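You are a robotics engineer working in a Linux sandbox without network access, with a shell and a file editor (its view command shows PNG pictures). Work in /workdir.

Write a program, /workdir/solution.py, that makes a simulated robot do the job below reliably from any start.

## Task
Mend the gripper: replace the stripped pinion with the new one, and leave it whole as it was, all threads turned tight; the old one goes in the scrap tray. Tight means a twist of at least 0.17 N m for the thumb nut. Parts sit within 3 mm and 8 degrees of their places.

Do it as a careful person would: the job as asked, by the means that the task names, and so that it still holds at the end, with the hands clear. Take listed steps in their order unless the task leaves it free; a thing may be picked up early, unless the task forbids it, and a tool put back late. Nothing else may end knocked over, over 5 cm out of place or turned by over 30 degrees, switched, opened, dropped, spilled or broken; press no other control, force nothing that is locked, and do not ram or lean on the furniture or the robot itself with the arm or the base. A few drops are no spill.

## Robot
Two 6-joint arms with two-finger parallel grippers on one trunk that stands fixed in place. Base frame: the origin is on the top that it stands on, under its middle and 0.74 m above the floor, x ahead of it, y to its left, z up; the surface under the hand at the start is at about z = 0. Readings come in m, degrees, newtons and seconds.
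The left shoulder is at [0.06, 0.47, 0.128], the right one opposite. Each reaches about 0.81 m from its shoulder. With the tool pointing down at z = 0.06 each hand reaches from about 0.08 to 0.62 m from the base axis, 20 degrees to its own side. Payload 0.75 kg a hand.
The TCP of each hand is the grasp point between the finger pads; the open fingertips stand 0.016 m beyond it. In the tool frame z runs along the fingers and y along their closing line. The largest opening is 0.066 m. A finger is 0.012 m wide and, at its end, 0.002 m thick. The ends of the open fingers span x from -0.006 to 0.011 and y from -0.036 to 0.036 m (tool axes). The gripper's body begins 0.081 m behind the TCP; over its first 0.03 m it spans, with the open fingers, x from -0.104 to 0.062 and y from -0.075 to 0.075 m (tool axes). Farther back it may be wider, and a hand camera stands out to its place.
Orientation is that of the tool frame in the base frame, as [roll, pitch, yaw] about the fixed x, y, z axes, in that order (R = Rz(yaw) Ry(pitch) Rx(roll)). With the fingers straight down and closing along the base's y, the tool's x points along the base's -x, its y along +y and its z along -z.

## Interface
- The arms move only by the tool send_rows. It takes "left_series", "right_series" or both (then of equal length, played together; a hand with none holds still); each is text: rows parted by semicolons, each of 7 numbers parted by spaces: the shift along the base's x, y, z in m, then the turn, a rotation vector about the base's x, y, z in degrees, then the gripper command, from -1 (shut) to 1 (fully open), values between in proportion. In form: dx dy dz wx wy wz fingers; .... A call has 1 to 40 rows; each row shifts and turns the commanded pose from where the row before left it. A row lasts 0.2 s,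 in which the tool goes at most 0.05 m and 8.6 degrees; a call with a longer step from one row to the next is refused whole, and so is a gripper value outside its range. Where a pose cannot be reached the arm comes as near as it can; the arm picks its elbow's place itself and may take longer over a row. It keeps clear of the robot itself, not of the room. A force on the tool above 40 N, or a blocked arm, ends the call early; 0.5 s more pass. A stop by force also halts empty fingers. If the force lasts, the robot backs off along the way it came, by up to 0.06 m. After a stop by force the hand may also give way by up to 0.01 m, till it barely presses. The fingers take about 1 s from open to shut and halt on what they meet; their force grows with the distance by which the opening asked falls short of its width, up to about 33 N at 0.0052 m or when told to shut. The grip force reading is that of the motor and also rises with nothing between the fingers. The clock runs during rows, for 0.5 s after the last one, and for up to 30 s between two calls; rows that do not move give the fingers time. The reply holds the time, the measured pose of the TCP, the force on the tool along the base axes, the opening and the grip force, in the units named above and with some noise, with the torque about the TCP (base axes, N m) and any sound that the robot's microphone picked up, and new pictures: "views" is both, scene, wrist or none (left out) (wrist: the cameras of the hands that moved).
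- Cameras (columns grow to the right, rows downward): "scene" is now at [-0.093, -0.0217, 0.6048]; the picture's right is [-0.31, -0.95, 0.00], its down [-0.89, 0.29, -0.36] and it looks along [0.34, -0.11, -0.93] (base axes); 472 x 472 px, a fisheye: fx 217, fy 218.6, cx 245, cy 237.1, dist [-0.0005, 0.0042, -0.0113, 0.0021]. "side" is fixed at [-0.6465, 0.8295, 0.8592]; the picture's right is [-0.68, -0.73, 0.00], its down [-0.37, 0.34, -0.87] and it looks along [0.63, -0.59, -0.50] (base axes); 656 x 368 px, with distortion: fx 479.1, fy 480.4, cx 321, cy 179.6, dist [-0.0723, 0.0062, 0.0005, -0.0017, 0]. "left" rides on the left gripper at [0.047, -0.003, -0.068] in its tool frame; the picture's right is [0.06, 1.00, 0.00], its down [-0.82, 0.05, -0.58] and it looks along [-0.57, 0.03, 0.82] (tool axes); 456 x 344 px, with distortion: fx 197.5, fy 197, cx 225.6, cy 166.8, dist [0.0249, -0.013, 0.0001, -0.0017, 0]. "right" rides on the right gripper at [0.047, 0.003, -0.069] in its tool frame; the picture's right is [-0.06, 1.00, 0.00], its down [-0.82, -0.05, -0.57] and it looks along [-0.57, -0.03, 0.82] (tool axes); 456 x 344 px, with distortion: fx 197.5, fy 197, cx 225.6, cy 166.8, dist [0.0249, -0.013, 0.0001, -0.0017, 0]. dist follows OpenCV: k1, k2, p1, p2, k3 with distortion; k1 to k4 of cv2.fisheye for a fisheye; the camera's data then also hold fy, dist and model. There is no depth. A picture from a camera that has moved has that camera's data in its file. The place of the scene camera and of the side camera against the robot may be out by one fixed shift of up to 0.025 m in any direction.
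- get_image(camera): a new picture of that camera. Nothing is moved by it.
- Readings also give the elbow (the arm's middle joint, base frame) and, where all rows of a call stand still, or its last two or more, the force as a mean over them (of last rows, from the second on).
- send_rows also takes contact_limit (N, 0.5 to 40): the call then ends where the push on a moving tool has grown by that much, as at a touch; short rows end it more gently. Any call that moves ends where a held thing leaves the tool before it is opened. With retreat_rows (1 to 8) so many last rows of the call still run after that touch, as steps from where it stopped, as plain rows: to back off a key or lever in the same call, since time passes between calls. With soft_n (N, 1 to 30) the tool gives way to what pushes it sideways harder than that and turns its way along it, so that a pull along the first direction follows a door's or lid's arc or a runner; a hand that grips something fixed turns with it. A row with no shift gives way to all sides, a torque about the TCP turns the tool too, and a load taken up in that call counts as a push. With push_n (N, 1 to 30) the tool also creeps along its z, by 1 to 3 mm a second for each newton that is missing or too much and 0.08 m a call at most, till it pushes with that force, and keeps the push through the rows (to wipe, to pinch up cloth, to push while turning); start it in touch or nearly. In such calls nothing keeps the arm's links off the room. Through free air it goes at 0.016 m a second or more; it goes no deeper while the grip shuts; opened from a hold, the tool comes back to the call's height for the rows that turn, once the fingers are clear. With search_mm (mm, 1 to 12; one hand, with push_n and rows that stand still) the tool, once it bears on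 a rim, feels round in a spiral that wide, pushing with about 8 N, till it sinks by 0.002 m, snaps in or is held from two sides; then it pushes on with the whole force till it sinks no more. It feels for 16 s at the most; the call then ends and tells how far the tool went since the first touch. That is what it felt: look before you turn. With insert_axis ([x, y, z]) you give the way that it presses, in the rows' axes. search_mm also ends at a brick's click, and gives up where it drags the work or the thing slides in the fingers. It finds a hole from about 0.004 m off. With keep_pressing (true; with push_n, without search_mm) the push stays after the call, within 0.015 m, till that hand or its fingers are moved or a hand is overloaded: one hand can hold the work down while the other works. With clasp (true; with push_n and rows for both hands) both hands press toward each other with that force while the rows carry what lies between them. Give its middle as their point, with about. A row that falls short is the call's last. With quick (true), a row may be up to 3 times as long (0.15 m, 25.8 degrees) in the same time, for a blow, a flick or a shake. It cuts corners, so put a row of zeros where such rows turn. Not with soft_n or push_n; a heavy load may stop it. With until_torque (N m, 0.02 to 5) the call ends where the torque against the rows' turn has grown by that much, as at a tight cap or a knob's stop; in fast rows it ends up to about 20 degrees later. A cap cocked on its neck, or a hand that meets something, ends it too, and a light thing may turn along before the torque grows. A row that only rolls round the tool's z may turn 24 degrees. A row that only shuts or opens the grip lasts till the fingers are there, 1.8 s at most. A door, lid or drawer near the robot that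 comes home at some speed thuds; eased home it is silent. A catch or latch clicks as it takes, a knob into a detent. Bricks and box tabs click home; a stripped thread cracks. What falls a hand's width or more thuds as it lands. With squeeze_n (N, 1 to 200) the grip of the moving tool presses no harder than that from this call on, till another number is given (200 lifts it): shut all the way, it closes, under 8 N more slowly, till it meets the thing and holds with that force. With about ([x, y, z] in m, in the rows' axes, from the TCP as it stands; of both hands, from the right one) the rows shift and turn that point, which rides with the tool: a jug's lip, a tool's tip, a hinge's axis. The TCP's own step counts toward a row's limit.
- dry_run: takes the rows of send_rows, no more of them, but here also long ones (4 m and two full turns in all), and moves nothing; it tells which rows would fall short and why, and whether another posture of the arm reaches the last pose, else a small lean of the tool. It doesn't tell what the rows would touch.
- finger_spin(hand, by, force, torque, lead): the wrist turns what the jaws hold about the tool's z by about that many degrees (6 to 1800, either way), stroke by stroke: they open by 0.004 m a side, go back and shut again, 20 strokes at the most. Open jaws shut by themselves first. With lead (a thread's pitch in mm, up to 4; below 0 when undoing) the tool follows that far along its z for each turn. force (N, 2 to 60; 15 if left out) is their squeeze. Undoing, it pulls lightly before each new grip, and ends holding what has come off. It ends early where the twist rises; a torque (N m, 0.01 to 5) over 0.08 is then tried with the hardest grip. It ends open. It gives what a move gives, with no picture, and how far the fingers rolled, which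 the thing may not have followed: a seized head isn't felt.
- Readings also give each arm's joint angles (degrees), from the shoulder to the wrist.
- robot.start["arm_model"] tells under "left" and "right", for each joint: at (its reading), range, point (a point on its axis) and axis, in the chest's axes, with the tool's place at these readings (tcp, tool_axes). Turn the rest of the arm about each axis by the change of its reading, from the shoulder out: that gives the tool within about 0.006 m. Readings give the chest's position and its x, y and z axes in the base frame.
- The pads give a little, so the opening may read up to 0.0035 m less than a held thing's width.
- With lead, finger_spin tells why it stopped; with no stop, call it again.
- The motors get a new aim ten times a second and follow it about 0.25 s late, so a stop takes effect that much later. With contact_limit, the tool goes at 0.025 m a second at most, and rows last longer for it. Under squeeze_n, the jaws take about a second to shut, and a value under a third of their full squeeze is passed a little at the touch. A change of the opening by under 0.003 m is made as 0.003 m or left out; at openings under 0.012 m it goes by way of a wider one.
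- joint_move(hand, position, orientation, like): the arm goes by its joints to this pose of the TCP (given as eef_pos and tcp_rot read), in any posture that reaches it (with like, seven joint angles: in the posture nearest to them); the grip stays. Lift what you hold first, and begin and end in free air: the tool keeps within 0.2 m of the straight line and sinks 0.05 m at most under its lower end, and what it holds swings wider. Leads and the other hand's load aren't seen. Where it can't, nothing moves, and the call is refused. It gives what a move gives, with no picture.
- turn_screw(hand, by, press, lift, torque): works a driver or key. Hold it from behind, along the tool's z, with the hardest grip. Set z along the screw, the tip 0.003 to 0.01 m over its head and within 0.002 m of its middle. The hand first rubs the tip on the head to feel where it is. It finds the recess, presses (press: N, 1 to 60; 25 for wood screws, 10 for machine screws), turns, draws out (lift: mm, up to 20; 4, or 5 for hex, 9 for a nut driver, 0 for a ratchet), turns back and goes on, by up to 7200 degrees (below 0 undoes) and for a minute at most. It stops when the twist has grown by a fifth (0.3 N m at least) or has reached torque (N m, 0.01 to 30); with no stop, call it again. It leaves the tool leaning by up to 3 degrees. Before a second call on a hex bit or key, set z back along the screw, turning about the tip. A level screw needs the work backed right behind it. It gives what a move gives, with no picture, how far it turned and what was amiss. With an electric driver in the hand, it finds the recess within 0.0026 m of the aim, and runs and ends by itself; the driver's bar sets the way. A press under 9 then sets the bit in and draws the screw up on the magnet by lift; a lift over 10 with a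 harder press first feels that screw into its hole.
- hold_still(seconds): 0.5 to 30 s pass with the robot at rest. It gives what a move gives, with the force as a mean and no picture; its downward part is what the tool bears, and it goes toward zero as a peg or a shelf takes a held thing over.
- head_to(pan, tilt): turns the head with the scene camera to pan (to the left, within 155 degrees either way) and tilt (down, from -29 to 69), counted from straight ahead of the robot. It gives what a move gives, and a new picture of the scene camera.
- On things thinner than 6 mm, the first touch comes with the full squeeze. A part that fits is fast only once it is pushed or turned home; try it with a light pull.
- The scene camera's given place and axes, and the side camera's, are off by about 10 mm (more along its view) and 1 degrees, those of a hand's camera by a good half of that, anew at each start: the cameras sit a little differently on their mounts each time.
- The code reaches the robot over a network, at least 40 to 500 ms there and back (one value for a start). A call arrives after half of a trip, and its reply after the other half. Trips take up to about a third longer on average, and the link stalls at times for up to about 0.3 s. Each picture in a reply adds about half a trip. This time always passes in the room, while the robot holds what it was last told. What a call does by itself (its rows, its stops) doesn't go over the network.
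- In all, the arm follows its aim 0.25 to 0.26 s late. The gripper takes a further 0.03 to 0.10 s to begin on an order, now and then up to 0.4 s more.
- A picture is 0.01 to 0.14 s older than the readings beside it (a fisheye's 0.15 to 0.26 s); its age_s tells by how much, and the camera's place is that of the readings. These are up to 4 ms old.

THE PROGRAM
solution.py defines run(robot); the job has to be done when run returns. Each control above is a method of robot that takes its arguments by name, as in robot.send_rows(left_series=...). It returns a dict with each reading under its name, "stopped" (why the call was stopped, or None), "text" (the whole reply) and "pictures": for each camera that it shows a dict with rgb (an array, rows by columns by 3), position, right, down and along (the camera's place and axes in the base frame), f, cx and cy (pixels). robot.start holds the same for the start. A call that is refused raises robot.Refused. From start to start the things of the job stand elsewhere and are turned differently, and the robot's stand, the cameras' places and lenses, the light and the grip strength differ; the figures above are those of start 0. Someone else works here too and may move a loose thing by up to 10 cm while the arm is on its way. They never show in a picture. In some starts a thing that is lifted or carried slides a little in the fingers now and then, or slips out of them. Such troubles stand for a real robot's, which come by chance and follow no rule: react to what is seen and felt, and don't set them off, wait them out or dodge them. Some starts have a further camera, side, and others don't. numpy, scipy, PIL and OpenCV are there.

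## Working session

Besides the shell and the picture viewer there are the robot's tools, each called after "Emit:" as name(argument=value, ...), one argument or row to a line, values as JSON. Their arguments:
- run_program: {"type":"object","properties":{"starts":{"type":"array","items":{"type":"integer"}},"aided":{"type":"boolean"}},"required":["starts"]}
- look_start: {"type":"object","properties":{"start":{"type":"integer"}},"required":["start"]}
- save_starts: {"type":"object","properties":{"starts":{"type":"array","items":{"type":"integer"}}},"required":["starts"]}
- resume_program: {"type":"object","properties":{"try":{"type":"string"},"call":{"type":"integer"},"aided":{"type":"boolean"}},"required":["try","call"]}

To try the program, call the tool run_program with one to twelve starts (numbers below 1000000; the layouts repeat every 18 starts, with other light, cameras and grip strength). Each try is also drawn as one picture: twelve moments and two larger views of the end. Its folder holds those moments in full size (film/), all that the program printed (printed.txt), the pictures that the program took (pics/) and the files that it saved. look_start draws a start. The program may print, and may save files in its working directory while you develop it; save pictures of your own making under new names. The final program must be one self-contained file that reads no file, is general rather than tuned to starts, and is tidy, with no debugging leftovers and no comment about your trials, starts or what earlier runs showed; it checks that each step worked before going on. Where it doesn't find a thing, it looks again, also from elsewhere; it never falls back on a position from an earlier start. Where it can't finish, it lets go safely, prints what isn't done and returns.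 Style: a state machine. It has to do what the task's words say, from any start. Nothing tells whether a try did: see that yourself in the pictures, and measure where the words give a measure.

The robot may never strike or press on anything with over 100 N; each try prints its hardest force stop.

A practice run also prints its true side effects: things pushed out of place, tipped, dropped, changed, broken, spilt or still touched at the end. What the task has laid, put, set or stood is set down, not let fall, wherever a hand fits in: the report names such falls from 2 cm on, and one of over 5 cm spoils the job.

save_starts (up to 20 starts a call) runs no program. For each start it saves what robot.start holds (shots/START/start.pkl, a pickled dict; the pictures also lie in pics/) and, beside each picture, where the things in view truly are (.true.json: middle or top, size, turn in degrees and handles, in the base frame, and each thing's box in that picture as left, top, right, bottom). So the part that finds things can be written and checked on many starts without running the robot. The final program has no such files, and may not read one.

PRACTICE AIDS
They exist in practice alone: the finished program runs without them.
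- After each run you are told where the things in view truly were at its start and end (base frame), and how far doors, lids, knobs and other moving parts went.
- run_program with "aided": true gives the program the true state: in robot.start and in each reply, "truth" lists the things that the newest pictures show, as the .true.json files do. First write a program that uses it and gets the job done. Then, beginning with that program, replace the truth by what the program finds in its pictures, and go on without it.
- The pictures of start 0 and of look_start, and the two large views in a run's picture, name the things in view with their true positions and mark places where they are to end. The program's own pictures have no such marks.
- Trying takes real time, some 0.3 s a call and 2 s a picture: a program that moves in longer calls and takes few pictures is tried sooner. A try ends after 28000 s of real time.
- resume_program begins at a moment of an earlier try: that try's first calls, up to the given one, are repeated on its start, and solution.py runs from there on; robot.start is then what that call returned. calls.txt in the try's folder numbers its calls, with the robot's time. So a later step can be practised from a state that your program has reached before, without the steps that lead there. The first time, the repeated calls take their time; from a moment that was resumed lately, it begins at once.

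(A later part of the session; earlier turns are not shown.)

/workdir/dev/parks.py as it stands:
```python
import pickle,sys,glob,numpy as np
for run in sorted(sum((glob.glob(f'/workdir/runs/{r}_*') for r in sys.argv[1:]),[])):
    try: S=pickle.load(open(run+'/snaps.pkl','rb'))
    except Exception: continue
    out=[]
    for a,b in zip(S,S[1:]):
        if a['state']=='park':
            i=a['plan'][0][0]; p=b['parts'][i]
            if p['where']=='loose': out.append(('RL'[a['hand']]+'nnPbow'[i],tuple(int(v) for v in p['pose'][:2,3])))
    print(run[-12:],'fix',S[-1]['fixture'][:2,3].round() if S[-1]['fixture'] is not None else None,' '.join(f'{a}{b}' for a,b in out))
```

Emit:
run_program(
  starts=[318,400,401,402,403,404,405,406,407,410,411,412],
  aided=true,
)

```text
start 318: the program ran to its end; ended at 2491 s after 1163 calls; force stops 0; side effects: none; picture: runs/028_start318/film.png
truly, at the start (base frame, m): new pinion middle [0.07, 0.24, 0.01], turned 91.0 degrees; bridge plate middle [0.14, 0.03, 0.11], turned -90.0 degrees; thumb nut middle [0.104, 0.03, 0.124], turned -90.0 degrees; thumb nut middle [0.176, 0.03, 0.124], turned -90.0 degrees; scrap tray top [0.076, -0.236, 0.004], turned -113.0 degrees; leaflet middle [0.377, -0.021, 0.133], turned -79.0 degrees; peg stand middle [0.16, 0.27, 0.012], turned -90.0 degrees; scrap tray middle [0.076, -0.236, 0.016], turned -113.0 degrees
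truly, at the end (base frame, m): new pinion middle [0.14, 0.03, 0.084], turned 64.0 degrees; bridge plate middle [0.14, 0.03, 0.11], turned -90.0 degrees; thumb nut middle [0.104, 0.03, 0.124], turned -128.0 degrees; thumb nut middle [0.176, 0.03, 0.124], turned -46.0 degrees; stripped pinion middle [0.079, -0.24, 0.014], turned -51.0 degrees; scrap tray top [0.076, -0.236, 0.004], turned -113.0 degrees; peg stand middle [0.16, 0.27, 0.012], turned -90.0 degrees; scrap tray middle [0.076, -0.236, 0.016], turned -113.0 degrees; light switch rocker middle [0.586, -0.486, 0.453], turned to 7.0 degrees (shut -7.0, open 7.0); second light switch rocker middle [0.586, -0.513, 0.453], turned to 7.0 degrees (shut -7.0, open 7.0)
truly, parts that move: light switch rocker turns from -7 (shut) to 7 (open) degrees: 7 at the start, 7 to 7 on the way, 7 at the end; second light switch rocker turns from -7 (shut) to 7 (open) degrees: 7 at the start, 7 to 7 on the way, 7 at the end
lift: the right arm was stopped: stopped in row 5 (right hand): the held thing left the tool; the commanded pose is now the measured one
left 0 looks 158 calls 1163 real 2403 cpu 68

start 400: the program ran to its end; ended at 2263 s after 1236 calls; force stops 0; side effects: none; picture: runs/028_start400/film.png
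truly, at the start (base frame, m): new pinion middle [0.238, 0.217, 0.01], turned 164.0 degrees; bridge plate middle [0.14, 0.03, 0.11], turned -90.0 degrees; thumb nut middle [0.104, 0.03, 0.124], turned -90.0 degrees; thumb nut middle [0.176, 0.03, 0.124], turned -90.0 degrees; scrap tray top [0.152, -0.21, 0.004], turned -116.0 degrees; leaflet middle [0.392, 0.046, 0.133], turned -87.0 degrees; peg stand middle [0.16, 0.27, 0.012], turned -90.0 degrees; scrap tray middle [0.152, -0.21, 0.016], turned -116.0 degrees
truly, at the end (base frame, m): new pinion middle [0.14, 0.03, 0.084], turned -12.0 degrees; bridge plate middle [0.139, 0.031, 0.11], turned -90.0 degrees; thumb nut middle [0.104, 0.03, 0.124], turned -96.0 degrees; thumb nut middle [0.176, 0.03, 0.124], turned 170.0 degrees; stripped pinion middle [0.153, -0.208, 0.014], turned -49.0 degrees; scrap tray top [0.152, -0.21, 0.004], turned -116.0 degrees; peg stand middle [0.16, 0.27, 0.012], turned -90.0 degrees; scrap tray middle [0.152, -0.21, 0.016], turned -116.0 degrees; light switch rocker middle [0.586, -0.486, 0.453], turned to 7.0 degrees (shut -7.0, open 7.0); second light switch rocker middle [0.586, -0.513, 0.453], turned to 7.0 degrees (shut -7.0, open 7.0); leaflet middle [0.392, 0.046, 0.133], turned -87.0 degrees
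truly, parts that move: light switch rocker turns from -7 (shut) to 7 (open) degrees: 7 at the start, 7 to 7 on the way, 7 at the end; second light switch rocker turns from -7 (shut) to 7 (open) degrees: 7 at the start, 7 to 7 on the way, 7 at the end
left 0 looks 161 calls 1236 real 2241 cpu 85

start 401: the program ran to its end; ended at 2122 s after 1191 calls; force stops 0; side effects: none; picture: runs/028_start401/film.png
truly, at the start (base frame, m): new pinion middle [0.232, 0.005, 0.01], turned -78.0 degrees; brass bush middle [0.14, 0.03, 0.1], turned -90.0 degrees; bridge plate middle [0.14, 0.03, 0.11], turned -90.0 degrees; thumb nut middle [0.104, 0.03, 0.124], turned -90.0 degrees; thumb nut middle [0.176, 0.03, 0.124], turned -90.0 degrees; stripped pinion middle [0.14, 0.03, 0.084], turned -90.0 degrees; scrap tray top [0.151, -0.142, 0.004], turned -80.0 degrees; leaflet middle [0.382, -0.055, 0.133], turned -87.0 degrees; scrap tray middle [0.151, -0.142, 0.016], turned -80.0 degrees; peg stand middle [0.16, 0.27, 0.012], turned -90.0 degrees
truly, at the end (base frame, m): new pinion middle [0.14, 0.03, 0.084], turned 115.0 degrees; brass bush middle [0.14, 0.03, 0.1], turned -115.0 degrees; bridge plate middle [0.14, 0.03, 0.11], turned -90.0 degrees; thumb nut middle [0.104, 0.03, 0.124], turned -127.0 degrees; thumb nut middle [0.176, 0.03, 0.124], turned 136.0 degrees; stripped pinion middle [0.151, -0.138, 0.014], turned -171.0 degrees; scrap tray top [0.151, -0.142, 0.004], turned -80.0 degrees; peg stand middle [0.16, 0.27, 0.012], turned -90.0 degrees; light switch rocker middle [0.586, -0.486, 0.453], turned to 7.0 degrees (shut -7.0, open 7.0); second light switch rocker middle [0.586, -0.513, 0.453], turned to 7.0 degrees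 (shut -7.0, open 7.0); scrap tray middle [0.151, -0.142, 0.016], turned -80.0 degrees; leaflet middle [0.382, -0.055, 0.133], turned -87.0 degrees
truly, parts that move: light switch rocker turns from -7 (shut) to 7 (open) degrees: 7 at the start, 7 to 7 on the way, 7 at the end; second light switch rocker turns from -7 (shut) to 7 (open) degrees: 7 at the start, 7 to 7 on the way, 7 at the end
left 0 looks 156 calls 1191 real 2213 cpu 67

start 402: the program ran to its end; ended at 2210 s after 1224 calls; force stops 0; side effects: none; picture: runs/028_start402/film.png
truly, at the start (base frame, m): new pinion middle [0.279, 0.019, 0.01], turned -83.0 degrees; bridge plate middle [0.19, 0.03, 0.11], turned -90.0 degrees; thumb nut middle [0.154, 0.03, 0.124], turned -90.0 degrees; thumb nut middle [0.226, 0.03, 0.124], turned -90.0 degrees; stripped pinion middle [0.19, 0.03, 0.084], turned -90.0 degrees; scrap tray top [0.298, -0.202, 0.004], turned -104.0 degrees; scrap tray middle [0.298, -0.202, 0.016], turned -104.0 degrees; leaflet middle [0.513, -0.022, 0.133], turned -90.0 degrees; peg stand middle [0.21, 0.27, 0.012], turned -90.0 degrees
truly, at the end (base frame, m): new pinion middle [0.19, 0.03, 0.084], turned -13.0 degrees; bridge plate middle [0.189, 0.03, 0.11], turned -91.0 degrees; thumb nut middle [0.154, 0.03, 0.124], turned 179.0 degrees; thumb nut middle [0.226, 0.03, 0.124], turned 130.0 degrees; stripped pinion middle [0.299, -0.204, 0.014], turned -52.0 degrees; scrap tray top [0.299, -0.202, 0.004], turned -104.0 degrees; peg stand middle [0.21, 0.27, 0.012], turned -90.0 degrees; scrap tray middle [0.299, -0.202, 0.016], turned -104.0 degrees; light switch rocker middle [0.636, -0.486, 0.453], turned to 7.0 degrees (shut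 -7.0, open 7.0); second light switch rocker middle [0.636, -0.513, 0.453], turned to 7.0 degrees (shut -7.0, open 7.0)
truly, parts that move: light switch rocker turns from -7 (shut) to 7 (open) degrees: 7 at the start, 7 to 7 on the way, 7 at the end; second light switch rocker turns from -7 (shut) to 7 (open) degrees: 7 at the start, 7 to 7 on the way, 7 at the end
left 0 looks 162 calls 1224 real 2232 cpu 84

start 403: the program ran to its end; ended at 2398 s after 1170 calls; force stops 0; side effects: none; picture: runs/028_start403/film.png
truly, at the start (base frame, m): new pinion middle [0.091, 0.22, 0.01], turned -128.0 degrees; bridge plate middle [0.14, 0.03, 0.11], turned -90.0 degrees; thumb nut middle [0.104, 0.03, 0.124], turned -90.0 degrees; thumb nut middle [0.176, 0.03, 0.124], turned -90.0 degrees; scrap tray top [0.119, -0.185, 0.004], turned -117.0 degrees; leaflet middle [0.419, -0.015, 0.133], turned -77.0 degrees; peg stand middle [0.16, 0.27, 0.012], turned -90.0 degrees; scrap tray middle [0.119, -0.185, 0.016], turned -117.0 degrees
truly, at the end (base frame, m): new pinion middle [0.14, 0.03, 0.084], turned -91.0 degrees; bridge plate middle [0.141, 0.03, 0.11], turned -90.0 degrees; thumb nut middle [0.104, 0.03, 0.124], turned -89.0 degrees; thumb nut middle [0.176, 0.03, 0.124], turned 140.0 degrees; stripped pinion middle [0.118, -0.184, 0.014], turned -131.0 degrees; scrap tray top [0.119, -0.185, 0.004], turned -117.0 degrees; peg stand middle [0.16, 0.27, 0.012], turned -90.0 degrees; light switch rocker middle [0.586, -0.486, 0.453], turned to 7.0 degrees (shut -7.0, open 7.0); second light switch rocker middle [0.586, -0.513, 0.453], turned to 7.0 degrees (shut -7.0, open 7.0); scrap tray middle [0.119, -0.185, 0.016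], turned -117.0 degrees
truly, parts that move: light switch rocker turns from -7 (shut) to 7 (open) degrees: 7 at the start, 7 to 7 on the way, 7 at the end; second light switch rocker turns from -7 (shut) to 7 (open) degrees: 7 at the start, 7 to 7 on the way, 7 at the end
park: the right arm was stopped: stopped in row 9 (right hand): the held thing left the tool; the commanded pose is now the measured one
left 0 looks 160 calls 1170 real 2365 cpu 79

start 404: the program ran to its end; ended at 2280 s after 1186 calls; force stops 0; side effects: none; picture: runs/028_start404/film.png
truly, at the start (base frame, m): new pinion middle [0.209, 0.324, 0.01], turned 11.0 degrees; bridge plate middle [0.14, 0.03, 0.11], turned -90.0 degrees; thumb nut middle [0.104, 0.03, 0.124], turned -90.0 degrees; thumb nut middle [0.176, 0.03, 0.124], turned -90.0 degrees; scrap tray top [0.161, -0.261, 0.004], turned -56.0 degrees; leaflet middle [0.448, 0.095, 0.133], turned -89.0 degrees; peg stand middle [0.209, 0.268, 0.012], turned -75.0 degrees; scrap tray middle [0.161, -0.261, 0.016], turned -56.0 degrees
truly, at the end (base frame, m): new pinion middle [0.14, 0.03, 0.084], turned 13.0 degrees; bridge plate middle [0.141, 0.031, 0.11], turned -90.0 degrees; thumb nut middle [0.104, 0.03, 0.124], turned -98.0 degrees; thumb nut middle [0.176, 0.03, 0.124], turned 126.0 degrees; stripped pinion middle [0.159, -0.255, 0.014], turned -129.0 degrees; scrap tray top [0.161, -0.261, 0.004], turned -56.0 degrees; peg stand middle [0.209, 0.268, 0.012], turned -75.0 degrees; scrap tray middle [0.161, -0.261, 0.016], turned -56.0 degrees; light switch rocker middle [0.586, -0.486, 0.453], turned to 7.0 degrees (shut -7.0, open 7.0); second light switch rocker middle [0.586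, -0.513, 0.453], turned to 7.0 degrees (shut -7.0, open 7.0); leaflet middle [0.448, 0.095, 0.133], turned -89.0 degrees
truly, parts that move: light switch rocker turns from -7 (shut) to 7 (open) degrees: 7 at the start, 7 to 7 on the way, 7 at the end; second light switch rocker turns from -7 (shut) to 7 (open) degrees: 7 at the start, 7 to 7 on the way, 7 at the end
left 0 looks 152 calls 1186 real 2267 cpu 64

start 405: the program ran to its end; ended at 2284 s after 1261 calls; force stops 0; side effects: none; picture: runs/028_start405/film.png
truly, at the start (base frame, m): new pinion middle [0.231, 0.185, 0.016], turned -162.0 degrees; bridge plate middle [0.14, 0.03, 0.11], turned -90.0 degrees; thumb nut middle [0.104, 0.03, 0.124], turned -90.0 degrees; thumb nut middle [0.176, 0.03, 0.124], turned -90.0 degrees; scrap tray top [0.22, -0.175, 0.004], turned -94.0 degrees; leaflet middle [0.404, 0.121, 0.133], turned -92.0 degrees; peg stand middle [0.229, 0.238, 0.012], turned -114.0 degrees; scrap tray middle [0.22, -0.175, 0.016], turned -94.0 degrees
truly, at the end (base frame, m): new pinion middle [0.14, 0.03, 0.084], turned 89.0 degrees; bridge plate middle [0.14, 0.031, 0.11], turned -90.0 degrees; thumb nut middle [0.104, 0.03, 0.124], turned 148.0 degrees; thumb nut middle [0.176, 0.03, 0.124], turned -115.0 degrees; stripped pinion middle [0.22, -0.175, 0.014], turned -50.0 degrees; scrap tray top [0.22, -0.175, 0.004], turned -94.0 degrees; peg stand middle [0.229, 0.238, 0.012], turned -114.0 degrees; scrap tray middle [0.22, -0.175, 0.016], turned -94.0 degrees; light switch rocker middle [0.586, -0.486, 0.453], turned to 7.0 degrees (shut -7.0, open 7.0); second light switch rocker middle [0.586, -0.513, 0.453], turned to 7.0 degrees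 (shut -7.0, open 7.0); leaflet middle [0.404, 0.121, 0.133], turned -92.0 degrees
truly, parts that move: light switch rocker turns from -7 (shut) to 7 (open) degrees: 7 at the start, 7 to 7 on the way, 7 at the end; second light switch rocker turns from -7 (shut) to 7 (open) degrees: 7 at the start, 7 to 7 on the way, 7 at the end
pick_up: the near thumb nut isn't where it was
left 0 looks 172 calls 1261 real 2293 cpu 93

start 406: the program ran to its end; ended at 2271 s after 1319 calls; force stops 0; side effects: none; picture: runs/028_start406/film.png
truly, at the start (base frame, m): new pinion middle [0.139, 0.24, 0.01], turned -126.0 degrees; bridge plate middle [0.14, -0.07, 0.11], turned -90.0 degrees; thumb nut middle [0.104, -0.07, 0.124], turned -90.0 degrees; thumb nut middle [0.176, -0.07, 0.124], turned -90.0 degrees; scrap tray top [0.185, -0.271, 0.004], turned -78.0 degrees; scrap tray middle [0.185, -0.271, 0.016], turned -78.0 degrees; leaflet middle [0.345, 0.036, 0.133], turned -91.0 degrees; light switch rocker middle [0.586, -0.586, 0.453], turned to 7.0 degrees (shut -7.0, open 7.0); second light switch rocker middle [0.586, -0.613, 0.453], turned to 7.0 degrees (shut -7.0, open 7.0)
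truly, at the end (base frame, m): new pinion middle [0.14, -0.07, 0.084], turned -89.0 degrees; bridge plate middle [0.14, -0.069, 0.11], turned -90.0 degrees; thumb nut middle [0.104, -0.07, 0.124], turned -58.0 degrees; thumb nut middle [0.176, -0.07, 0.124], turned 140.0 degrees; stripped pinion middle [0.183, -0.267, 0.014], turned -131.0 degrees; scrap tray top [0.185, -0.271, 0.004], turned -78.0 degrees; scrap tray middle [0.185, -0.271, 0.016], turned -78.0 degrees; peg stand middle [0.16, 0.17, 0.012], turned -90.0 degrees; light switch rocker middle [0.586, -0.586, 0.453], turned to 7.0 degrees (shut -7.0, open 7.0); second light switch rocker middle [0.586, -0.613, 0.453], turned to 7.0 degrees (shut -7.0, open 7.0)
truly, parts that move: light switch rocker turns from -7 (shut) to 7 (open) degrees: 7 at the start, 7 to 7 on the way, 7 at the end; second light switch rocker turns from -7 (shut) to 7 (open) degrees: 7 at the start, 7 to 7 on the way, 7 at the end
left 0 looks 190 calls 1319 real 2362 cpu 78

start 407: the program ran to its end; ended at 2672 s after 1395 calls; force stops 0; side effects: none; picture: runs/028_start407/film.png
truly, at the start (base frame, m): new pinion middle [0.106, 0.169, 0.01], turned -171.0 degrees; bridge plate middle [0.14, 0.03, 0.11], turned -90.0 degrees; thumb nut middle [0.104, 0.03, 0.124], turned -90.0 degrees; thumb nut middle [0.176, 0.03, 0.124], turned -90.0 degrees; scrap tray top [0.075, -0.263, 0.004], turned -59.0 degrees; leaflet middle [0.394, 0.006, 0.133], turned -80.0 degrees; peg stand middle [0.16, 0.27, 0.012], turned -90.0 degrees; scrap tray middle [0.075, -0.263, 0.016], turned -59.0 degrees
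truly, at the end (base frame, m): new pinion middle [0.14, 0.03, 0.084], turned 143.0 degrees; bridge plate middle [0.14, 0.029, 0.11], turned -90.0 degrees; thumb nut middle [0.104, 0.03, 0.124], turned -97.0 degrees; thumb nut middle [0.176, 0.03, 0.124], turned 154.0 degrees; stripped pinion middle [0.075, -0.263, 0.014], turned -130.0 degrees; scrap tray top [0.075, -0.263, 0.004], turned -59.0 degrees; peg stand middle [0.16, 0.27, 0.012], turned -90.0 degrees; scrap tray middle [0.075, -0.263, 0.016], turned -59.0 degrees; light switch rocker middle [0.586, -0.486, 0.453], turned to 7.0 degrees (shut -7.0, open 7.0); second light switch rocker middle [0.586, -0.513, 0.453], turned to 7.0 degrees (shut -7.0, open 7.0)
truly, parts that move: light switch rocker turns from -7 (shut) to 7 (open) degrees: 7 at the start, 7 to 7 on the way, 7 at the end; second light switch rocker turns from -7 (shut) to 7 (open) degrees: 7 at the start, 7 to 7 on the way, 7 at the end
pick_up: the new pinion isn't where it was
left 0 looks 186 calls 1395 real 2532 cpu 174

start 410: the program ran to its end; ended at 2768 s after 1494 calls; force stops 0; side effects: none; picture: runs/028_start410/film.png
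truly, at the start (base frame, m): new pinion middle [0.172, 0.264, 0.01], turned 22.0 degrees; bridge plate middle [0.14, -0.07, 0.11], turned -90.0 degrees; thumb nut middle [0.104, -0.07, 0.124], turned -90.0 degrees; thumb nut middle [0.176, -0.07, 0.124], turned -90.0 degrees; scrap tray top [0.048, -0.27, 0.004], turned -86.0 degrees; light switch rocker middle [0.586, -0.586, 0.453], turned to 7.0 degrees (shut -7.0, open 7.0); second light switch rocker middle [0.586, -0.613, 0.453], turned to 7.0 degrees (shut -7.0, open 7.0)
truly, at the end (base frame, m): new pinion middle [0.14, -0.07, 0.084], turned -141.0 degrees; brass bush middle [0.14, -0.07, 0.1], turned -86.0 degrees; bridge plate middle [0.139, -0.07, 0.11], turned -90.0 degrees; thumb nut middle [0.104, -0.07, 0.124], turned -84.0 degrees; thumb nut middle [0.176, -0.07, 0.124], turned -45.0 degrees; stripped pinion middle [0.046, -0.266, 0.014], turned 10.0 degrees; scrap tray top [0.048, -0.27, 0.004], turned -86.0 degrees; scrap tray middle [0.048, -0.27, 0.016], turned -86.0 degrees; peg stand middle [0.16, 0.17, 0.012], turned -90.0 degrees; light switch rocker middle [0.586, -0.586, 0.453], turned to 7.0 degrees (shut -7.0, open 7.0); second light switch rocker middle [0.586, -0.613, 0.453], turned to 7.0 degrees (shut -7.0, open 7.0)
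truly, parts that move: light switch rocker turns from -7 (shut) to 7 (open) degrees: 7 at the start, 7 to 7 on the way, 7 at the end; second light switch rocker turns from -7 (shut) to 7 (open) degrees: 7 at the start, 7 to 7 on the way, 7 at the end
left 0 looks 206 calls 1494 real 2735 cpu 237

start 411: the program ran to its end; ended at 2161 s after 1105 calls; force stops 0; side effects: none; picture: runs/028_start411/film.png
truly, at the start (base frame, m): new pinion middle [0.229, 0.228, 0.01], turned -108.0 degrees; bridge plate middle [0.14, -0.07, 0.11], turned -90.0 degrees; thumb nut middle [0.104, -0.07, 0.124], turned -90.0 degrees; thumb nut middle [0.176, -0.07, 0.124], turned -90.0 degrees; scrap tray top [0.04, -0.23, 0.004], turned -114.0 degrees; leaflet middle [0.417, -0.05, 0.133], turned -81.0 degrees; scrap tray middle [0.04, -0.23, 0.016], turned -114.0 degrees
truly, at the end (base frame, m): new pinion middle [0.14, -0.07, 0.084], turned -64.0 degrees; bridge plate middle [0.14, -0.071, 0.11], turned -90.0 degrees; thumb nut middle [0.104, -0.07, 0.124], turned -73.0 degrees; thumb nut middle [0.176, -0.07, 0.124], turned 150.0 degrees; stripped pinion middle [0.039, -0.232, 0.014], turned -49.0 degrees; scrap tray top [0.04, -0.229, 0.004], turned -114.0 degrees; peg stand middle [0.16, 0.17, 0.012], turned -90.0 degrees; light switch rocker middle [0.586, -0.586, 0.453], turned to 7.0 degrees (shut -7.0, open 7.0); scrap tray middle [0.04, -0.229, 0.016], turned -114.0 degrees; second light switch rocker middle [0.586, -0.613, 0.453], turned to 7.0 degrees (shut -7.0, open 7.0)
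truly, parts that move: light switch rocker turns from -7 (shut) to 7 (open) degrees: 7 at the start, 7 to 7 on the way, 7 at the end; second light switch rocker turns from -7 (shut) to 7 (open) degrees: 7 at the start, 7 to 7 on the way, 7 at the end
left 0 looks 152 calls 1105 real 2213 cpu 59

start 412: the program ran to its end; ended at 2718 s after 1242 calls; force stops 0; side effects: none; picture: runs/028_start412/film.png
truly, at the start (base frame, m): new pinion middle [0.314, 0.184, 0.01], turned -168.0 degrees; bridge plate middle [0.19, -0.02, 0.11], turned -90.0 degrees; thumb nut middle [0.154, -0.02, 0.124], turned -90.0 degrees; thumb nut middle [0.226, -0.02, 0.124], turned -90.0 degrees; scrap tray top [0.175, -0.232, 0.004], turned -98.0 degrees; leaflet middle [0.409, -0.104, 0.133], turned -85.0 degrees; scrap tray middle [0.175, -0.232, 0.016], turned -98.0 degrees; peg stand middle [0.21, 0.22, 0.012], turned -90.0 degrees
truly, at the end (base frame, m): new pinion middle [0.19, -0.02, 0.084], turned 65.0 degrees; brass bush middle [0.19, -0.02, 0.1], turned -75.0 degrees; bridge plate middle [0.19, -0.02, 0.11], turned -91.0 degrees; thumb nut middle [0.154, -0.02, 0.124], turned 109.0 degrees; thumb nut middle [0.226, -0.02, 0.124], turned -51.0 degrees; stripped pinion middle [0.173, -0.231, 0.014], turned -158.0 degrees; scrap tray top [0.176, -0.232, 0.004], turned -98.0 degrees; scrap tray middle [0.176, -0.232, 0.016], turned -98.0 degrees; peg stand middle [0.21, 0.22, 0.012], turned -90.0 degrees; leaflet middle [0.409, -0.104, 0.133], turned -85.0 degrees; light switch rocker middle [0.636, -0.536, 0.453], turned to 7.0 degrees (shut -7.0, open 7.0); second light switch rocker middle [0.636, -0.563, 0.453], turned to 7.0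 degrees (shut -7.0, open 7.0)
truly, parts that move: light switch rocker turns from -7 (shut) to 7 (open) degrees: 7 at the start, 7 to 7 on the way, 7 at the end; second light switch rocker turns from -7 (shut) to 7 (open) degrees: 7 at the start, 7 to 7 on the way, 7 at the end
left 0 looks 162 calls 1242 real 2559 cpu 87
```

```bash
cd /workdir; python3 dev/parks.py 028; for s in 318 410 407 405 403; do echo == $s; grep -o "('new pinio', \[[-0-9, ]*\]" runs/028_start$s/log.txt | uniq | head -3 | tr '\n' ' '; echo; grep "STATE\|TROUBLE" runs/028_start$s/log.txt | awk '{ if ($1=="STATE") printf "%s(%d) ", $3, $(NF-2); else printf "\n  !!%s\n", substr($0,9,90)}'; echo; done
```

```text
028_start318 fix [145.  26.] Rn(194, -125) Rn(228, -197) RP(239, -296) Rb(308, -375)
028_start400 fix [131.  39.] Rn(229, -98) Rn(275, -236) RP(274, -334) Rb(66, -116)
028_start401 fix [141.  27.] Rn(216, -276) Rn(276, -346) RP(139, -300) Rb(306, -431)
028_start402 fix [195.  30.] Rn(107, -102) Rn(181, -136) RP(120, -203) Rb(195, -276) Rw(280, -335)
028_start403 fix [141.  28.] Rn(255, -114) Rn(266, -195) RP(242, -294) Rb(296, -381)
028_start404 fix [137.  31.] Rn(202, -118) Rn(103, -144) RP(318, -199) Rb(279, -114)
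028_start405 fix [144.  27.] Rn(123, -145) Rn(105, -214) RP(274, -339) Rb(363, -175) Lw(116, 189)
028_start406 fix [140. -72.] Rn(317, -278) Rn(67, -215) RP(325, -407) Rb(309, -508) Lw(192, 268)
028_start407 fix [134.  35.] Rn(184, -113) Rn(186, -190) RP(261, -273) Rb(259, -154) Lw(111, 187) Lw(28, 158)
028_start410 fix [141. -75.] Rn(222, -253) Rn(286, -314) RP(304, -418) Rb(167, -230) Lw(113, 81)
028_start411 fix [131. -69.] Rn(178, -238) Rn(248, -290) RP(299, -387) Rb(179, -315)
028_start412 fix [202. -31.] Rn(299, -393) Rn(91, -148) RP(397, -468) Rb(88, -220)
== 318
('new pinio', [70, 240, 10] ('new pinio', [67, 241, 37] ('new pinio', [141, 30, 175] 
survey(0) register(22) take_off(91) unscrew(136) lift(370) carry(377) park(377) take_off(421) unscrew(448) lift(703) carry(709) park(709) take_off(753) lift(790) carry(804) park(804) take_off(851) lift(881) carry(896) park(896) take_off(945) lift(986) carry(1006) scrap(1006) pick_up(1060) lift(1106) carry(1113) fit(1113) release(1184) pick_up(1195) lift(1242) carry(1248) fit(1248) release(1305) pick_up(1317) lift(1354) 
  !!lift Trouble('the right arm was stopped: stopped in row 5 (right hand): the held thing lef
recover(1358) locate(1373) pick_up(1373) lift(1416) carry(1422) fit(1422) release(1470) pick_up(1480) lift(1527) carry(1533) fit(1533) screw(1575) tighten(1967) release(1994) pick_up(2004) lift(2043) carry(2049) fit(2049) screw(2099) tighten(2449) release(2469) finish(2480) 
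== 410
('new pinio', [172, 264, 10] ('new pinio', [93, 261, 10] ('new pinio', [94, 263, 37] 
survey(0) register(13) take_off(454) unscrew(492) lift(707) carry(713) park(713) take_off(755) unscrew(775) lift(1003) carry(1009) park(1009) take_off(1049) lift(1078) carry(1088) park(1088) take_off(1127) lift(1154) carry(1166) park(1166) take_off(1202) lift(1229) carry(1246) scrap(1246) pick_up(1289) lift(1324) carry(1330) fit(1330) park(1563) pick_up(1603) lift(1643) carry(1648) fit(1648) release(1703) pick_up(1713) lift(1756) carry(1762) fit(1762) release(1798) pick_up(1807) lift(1840) carry(1845) fit(1845) release(1892) pick_up(1902) lift(1936) carry(1942) fit(1942) screw(1981) tighten(2313) release(2339) pick_up(2348) lift(2387) carry(2393) fit(2393) screw(2439) tighten(2723) release(2751) finish(2759) 
== 407
('new pinio', [106, 169, 10] ('new pinio', [154, 132, 10] ('new pinio', [150, 132, 42] 
survey(0) register(17) take_off(291) unscrew(321) lift(565) carry(571) park(571) take_off(608) unscrew(631) lift(895) carry(901) park(901) take_off(940) lift(965) carry(975) park(975) take_off(1018) lift(1043) carry(1055) park(1055) take_off(1097) lift(1127) carry(1144) scrap(1144) pick_up(1191) lift(1243) carry(1248) park(1248) pick_up(1290) 
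  !!pick_up Trouble("the new pinion isn't where it was")
recover(1320) locate(1327) pick_up(1327) lift(1393) carry(1398) park(1398) pick_up(1436) lift(1476) carry(1482) fit(1482) release(1534) pick_up(1544) lift(1600) carry(1606) fit(1606) release(1655) pick_up(1664) lift(1695) carry(1701) fit(1701) release(1761) pick_up(1770) lift(1805) carry(1810) fit(1810) screw(1877) tighten(2248) release(2266) pick_up(2275) lift(2303) carry(2308) fit(2308) screw(2347) tighten(2636) release(2653) finish(2662) 
== 405
('new pinio', [231, 185, 16] ('new pinio', [229, 185, 44] ('new pinio', [120, 190, 62] 
survey(0) register(17) take_off(73) unscrew(107) lift(321) carry(327) park(327) take_off(362) unscrew(380) lift(571) carry(576) park(576) take_off(612) lift(645) carry(657) park(657) take_off(696) lift(725) carry(737) park(737) take_off(778) lift(809) carry(826) scrap(826) pick_up(868) lift(914) carry(920) park(920) pick_up(964) lift(1008) carry(1013) fit(1013) release(1070) pick_up(1079) lift(1129) carry(1135) fit(1135) release(1210) pick_up(1220) lift(1251) carry(1257) fit(1257) release(1305) pick_up(1315) lift(1348) carry(1353) fit(1353) screw(1392) tighten(1731) release(1757) pick_up(1766) 
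  !!pick_up Trouble("the near thumb nut isn't where it was")
recover(1785) locate(1794) pick_up(1794) lift(1892) carry(1897) fit(1897) screw(1933) tighten(2246) release(2265) finish(2275) 
== 403
('new pinio', [91, 220, 10] ('new pinio', [90, 222, 38] ('new pinio', [140, 31, 174] 
survey(0) register(20) take_off(91) unscrew(136) lift(369) carry(375) park(375) take_off(420) unscrew(442) lift(690) carry(696) park(696) take_off(742) lift(778) carry(790) park(790) 
  !!park Trouble('the right arm was stopped: stopped in row 9 (right hand): the held thing lef
recover(799) locate(804) pick_up(804) lift(853) carry(859) park(859) take_off(905) lift(937) carry(951) park(951) take_off(998) lift(1034) carry(1053) scrap(1053) pick_up(1103) lift(1148) carry(1154) fit(1154) release(1226) pick_up(1237) lift(1281) carry(1287) fit(1287) release(1337) pick_up(1349) lift(1385) carry(1391) fit(1391) release(1436) pick_up(1447) lift(1482) carry(1488) fit(1488) screw(1537) tighten(1903) release(1925) pick_up(1935) lift(1967) carry(1973) fit(1973) screw(2006) tighten(2342) release(2377) finish(2387) 
```

```bash
cd /workdir; cat dev/tw.py | head -30; cat dev/sup.py | head -20; python3 dev/tw.py 028 2>&1 | tail -30 | cut -c1-220
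```

```text
import re,glob,sys
for run in sorted(glob.glob('/workdir/runs/%s_*'%sys.argv[1])):
    st='';out=[];cur=None
    for l in open(run+'/log.txt'):
        if l.startswith('STATE'):
            st=l.split()[2]
            if st=='tighten': cur=[]; out.append(cur)
        m=re.search(r'gap ([\d.]+) .* tw ([-\d.]+)',l)
        if m and st=='tighten':
            cur.append(m.group(2).replace('0.','.') if float(m.group(1))<27 else '|')
    for c in out: print(run[-3:],re.sub(r'(\| )+','| ',' '.join(c))[-170:])
import re,glob,sys,numpy as np
from collections import defaultdict
D=defaultdict(list)
for pat in sys.argv[1:]:
  for run in sorted(glob.glob('/workdir/runs/%s_*'%pat)):
    for l in open(run+'/log.txt'):
        m=re.match(r'\s+(track|see_again|see_on_pin|see_hold) (.*?) ?(True|False) \[\(\(([\d.]+)\)',l)
        if m: D[m.group(1),m.group(2).replace('far ','').replace('near ','')].append((float(m.group(4)),m.group(3),run[-3:]))
for k,v in sorted(D.items()):
    s=np.array([x[0] for x in v]); print(k,len(v),'fail',sum(x[1]=='False' for x in v),np.percentile(s,[0,1,5,25,50]).round(2),[ (x[0],x[2]) for x in sorted(v)[:6]])
318 -.03 | -.03 .19 .22 .27 .25 .29 .32 .36 .40 .44
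318 -.00 | .02 .32 .32 .37 .41 .41
400 .01 | .01 .32 .25 .20 .17 .00 .35 .32 .40 .41
400 .01 | .11 .24 .30 .33 .42 .39
401 -.01 | .02 .19 .25 .26 .27 .27 .34 .37 .36 .39 .44
401 -.01 | .08 .21 .27 .25 .28 .27 .24 .22 .16 .13 .22 .37 .35 .46 .37 .46 .48
402 -.01 | -.04 .17 .22 .19 .26 .25 .31 .34 .42 .44
402 -.00 | .06 .26 .29 .30 .30 .38 .39 .44
403 .03 | .06 .05 .21 .26 .30 .34 .41 .39
403 -.00 | .04 .20 .26 .29 .33 .25 .28 .22 .20 .12 .24 .30 .37 .42 .43
404 .00 | -.02 .29 .28 .28 .25 .15 .22 .17 .17 .30 .31 .36 .43 .40
404 -.03 | .02 .29 .33 .33 .36 .39 .46
405 -.00 | -.03 .19 .19 .28 .30 .27 .32 .39 .40
405 -.08 | -.00 .25 .24 .28 .34 .34 .39 .43
406 -.04 | -.02 .18 .21 .24 .28 .38 .39
406 -.04 | -.00 .22 .24 .31 .32 .39 .42
407 .01 | .02 .33 .33 .34 .38 .43
407 .01 | -.05 .37 .26 .36 .35 .42 .46
410 .05 | -.01 .18 .23 .28 .24 .28 .37 .39 .41
410 -.03 | .02 .28 .29 .33 .32 .33 .25 .13 .06 .34 .41 .40
411 -.03 | .02 .32 .35 .47 .43
411 .03 | -.04 .18 .21 .20 .25 .31 .33 .36 .36 .45 .42
412 .01 | -.04 .21 .23 .26 .27 .31 .38 .38 .41 .41
412 -.00 | .02 .26 .31 .35 .35 .44 .47
```

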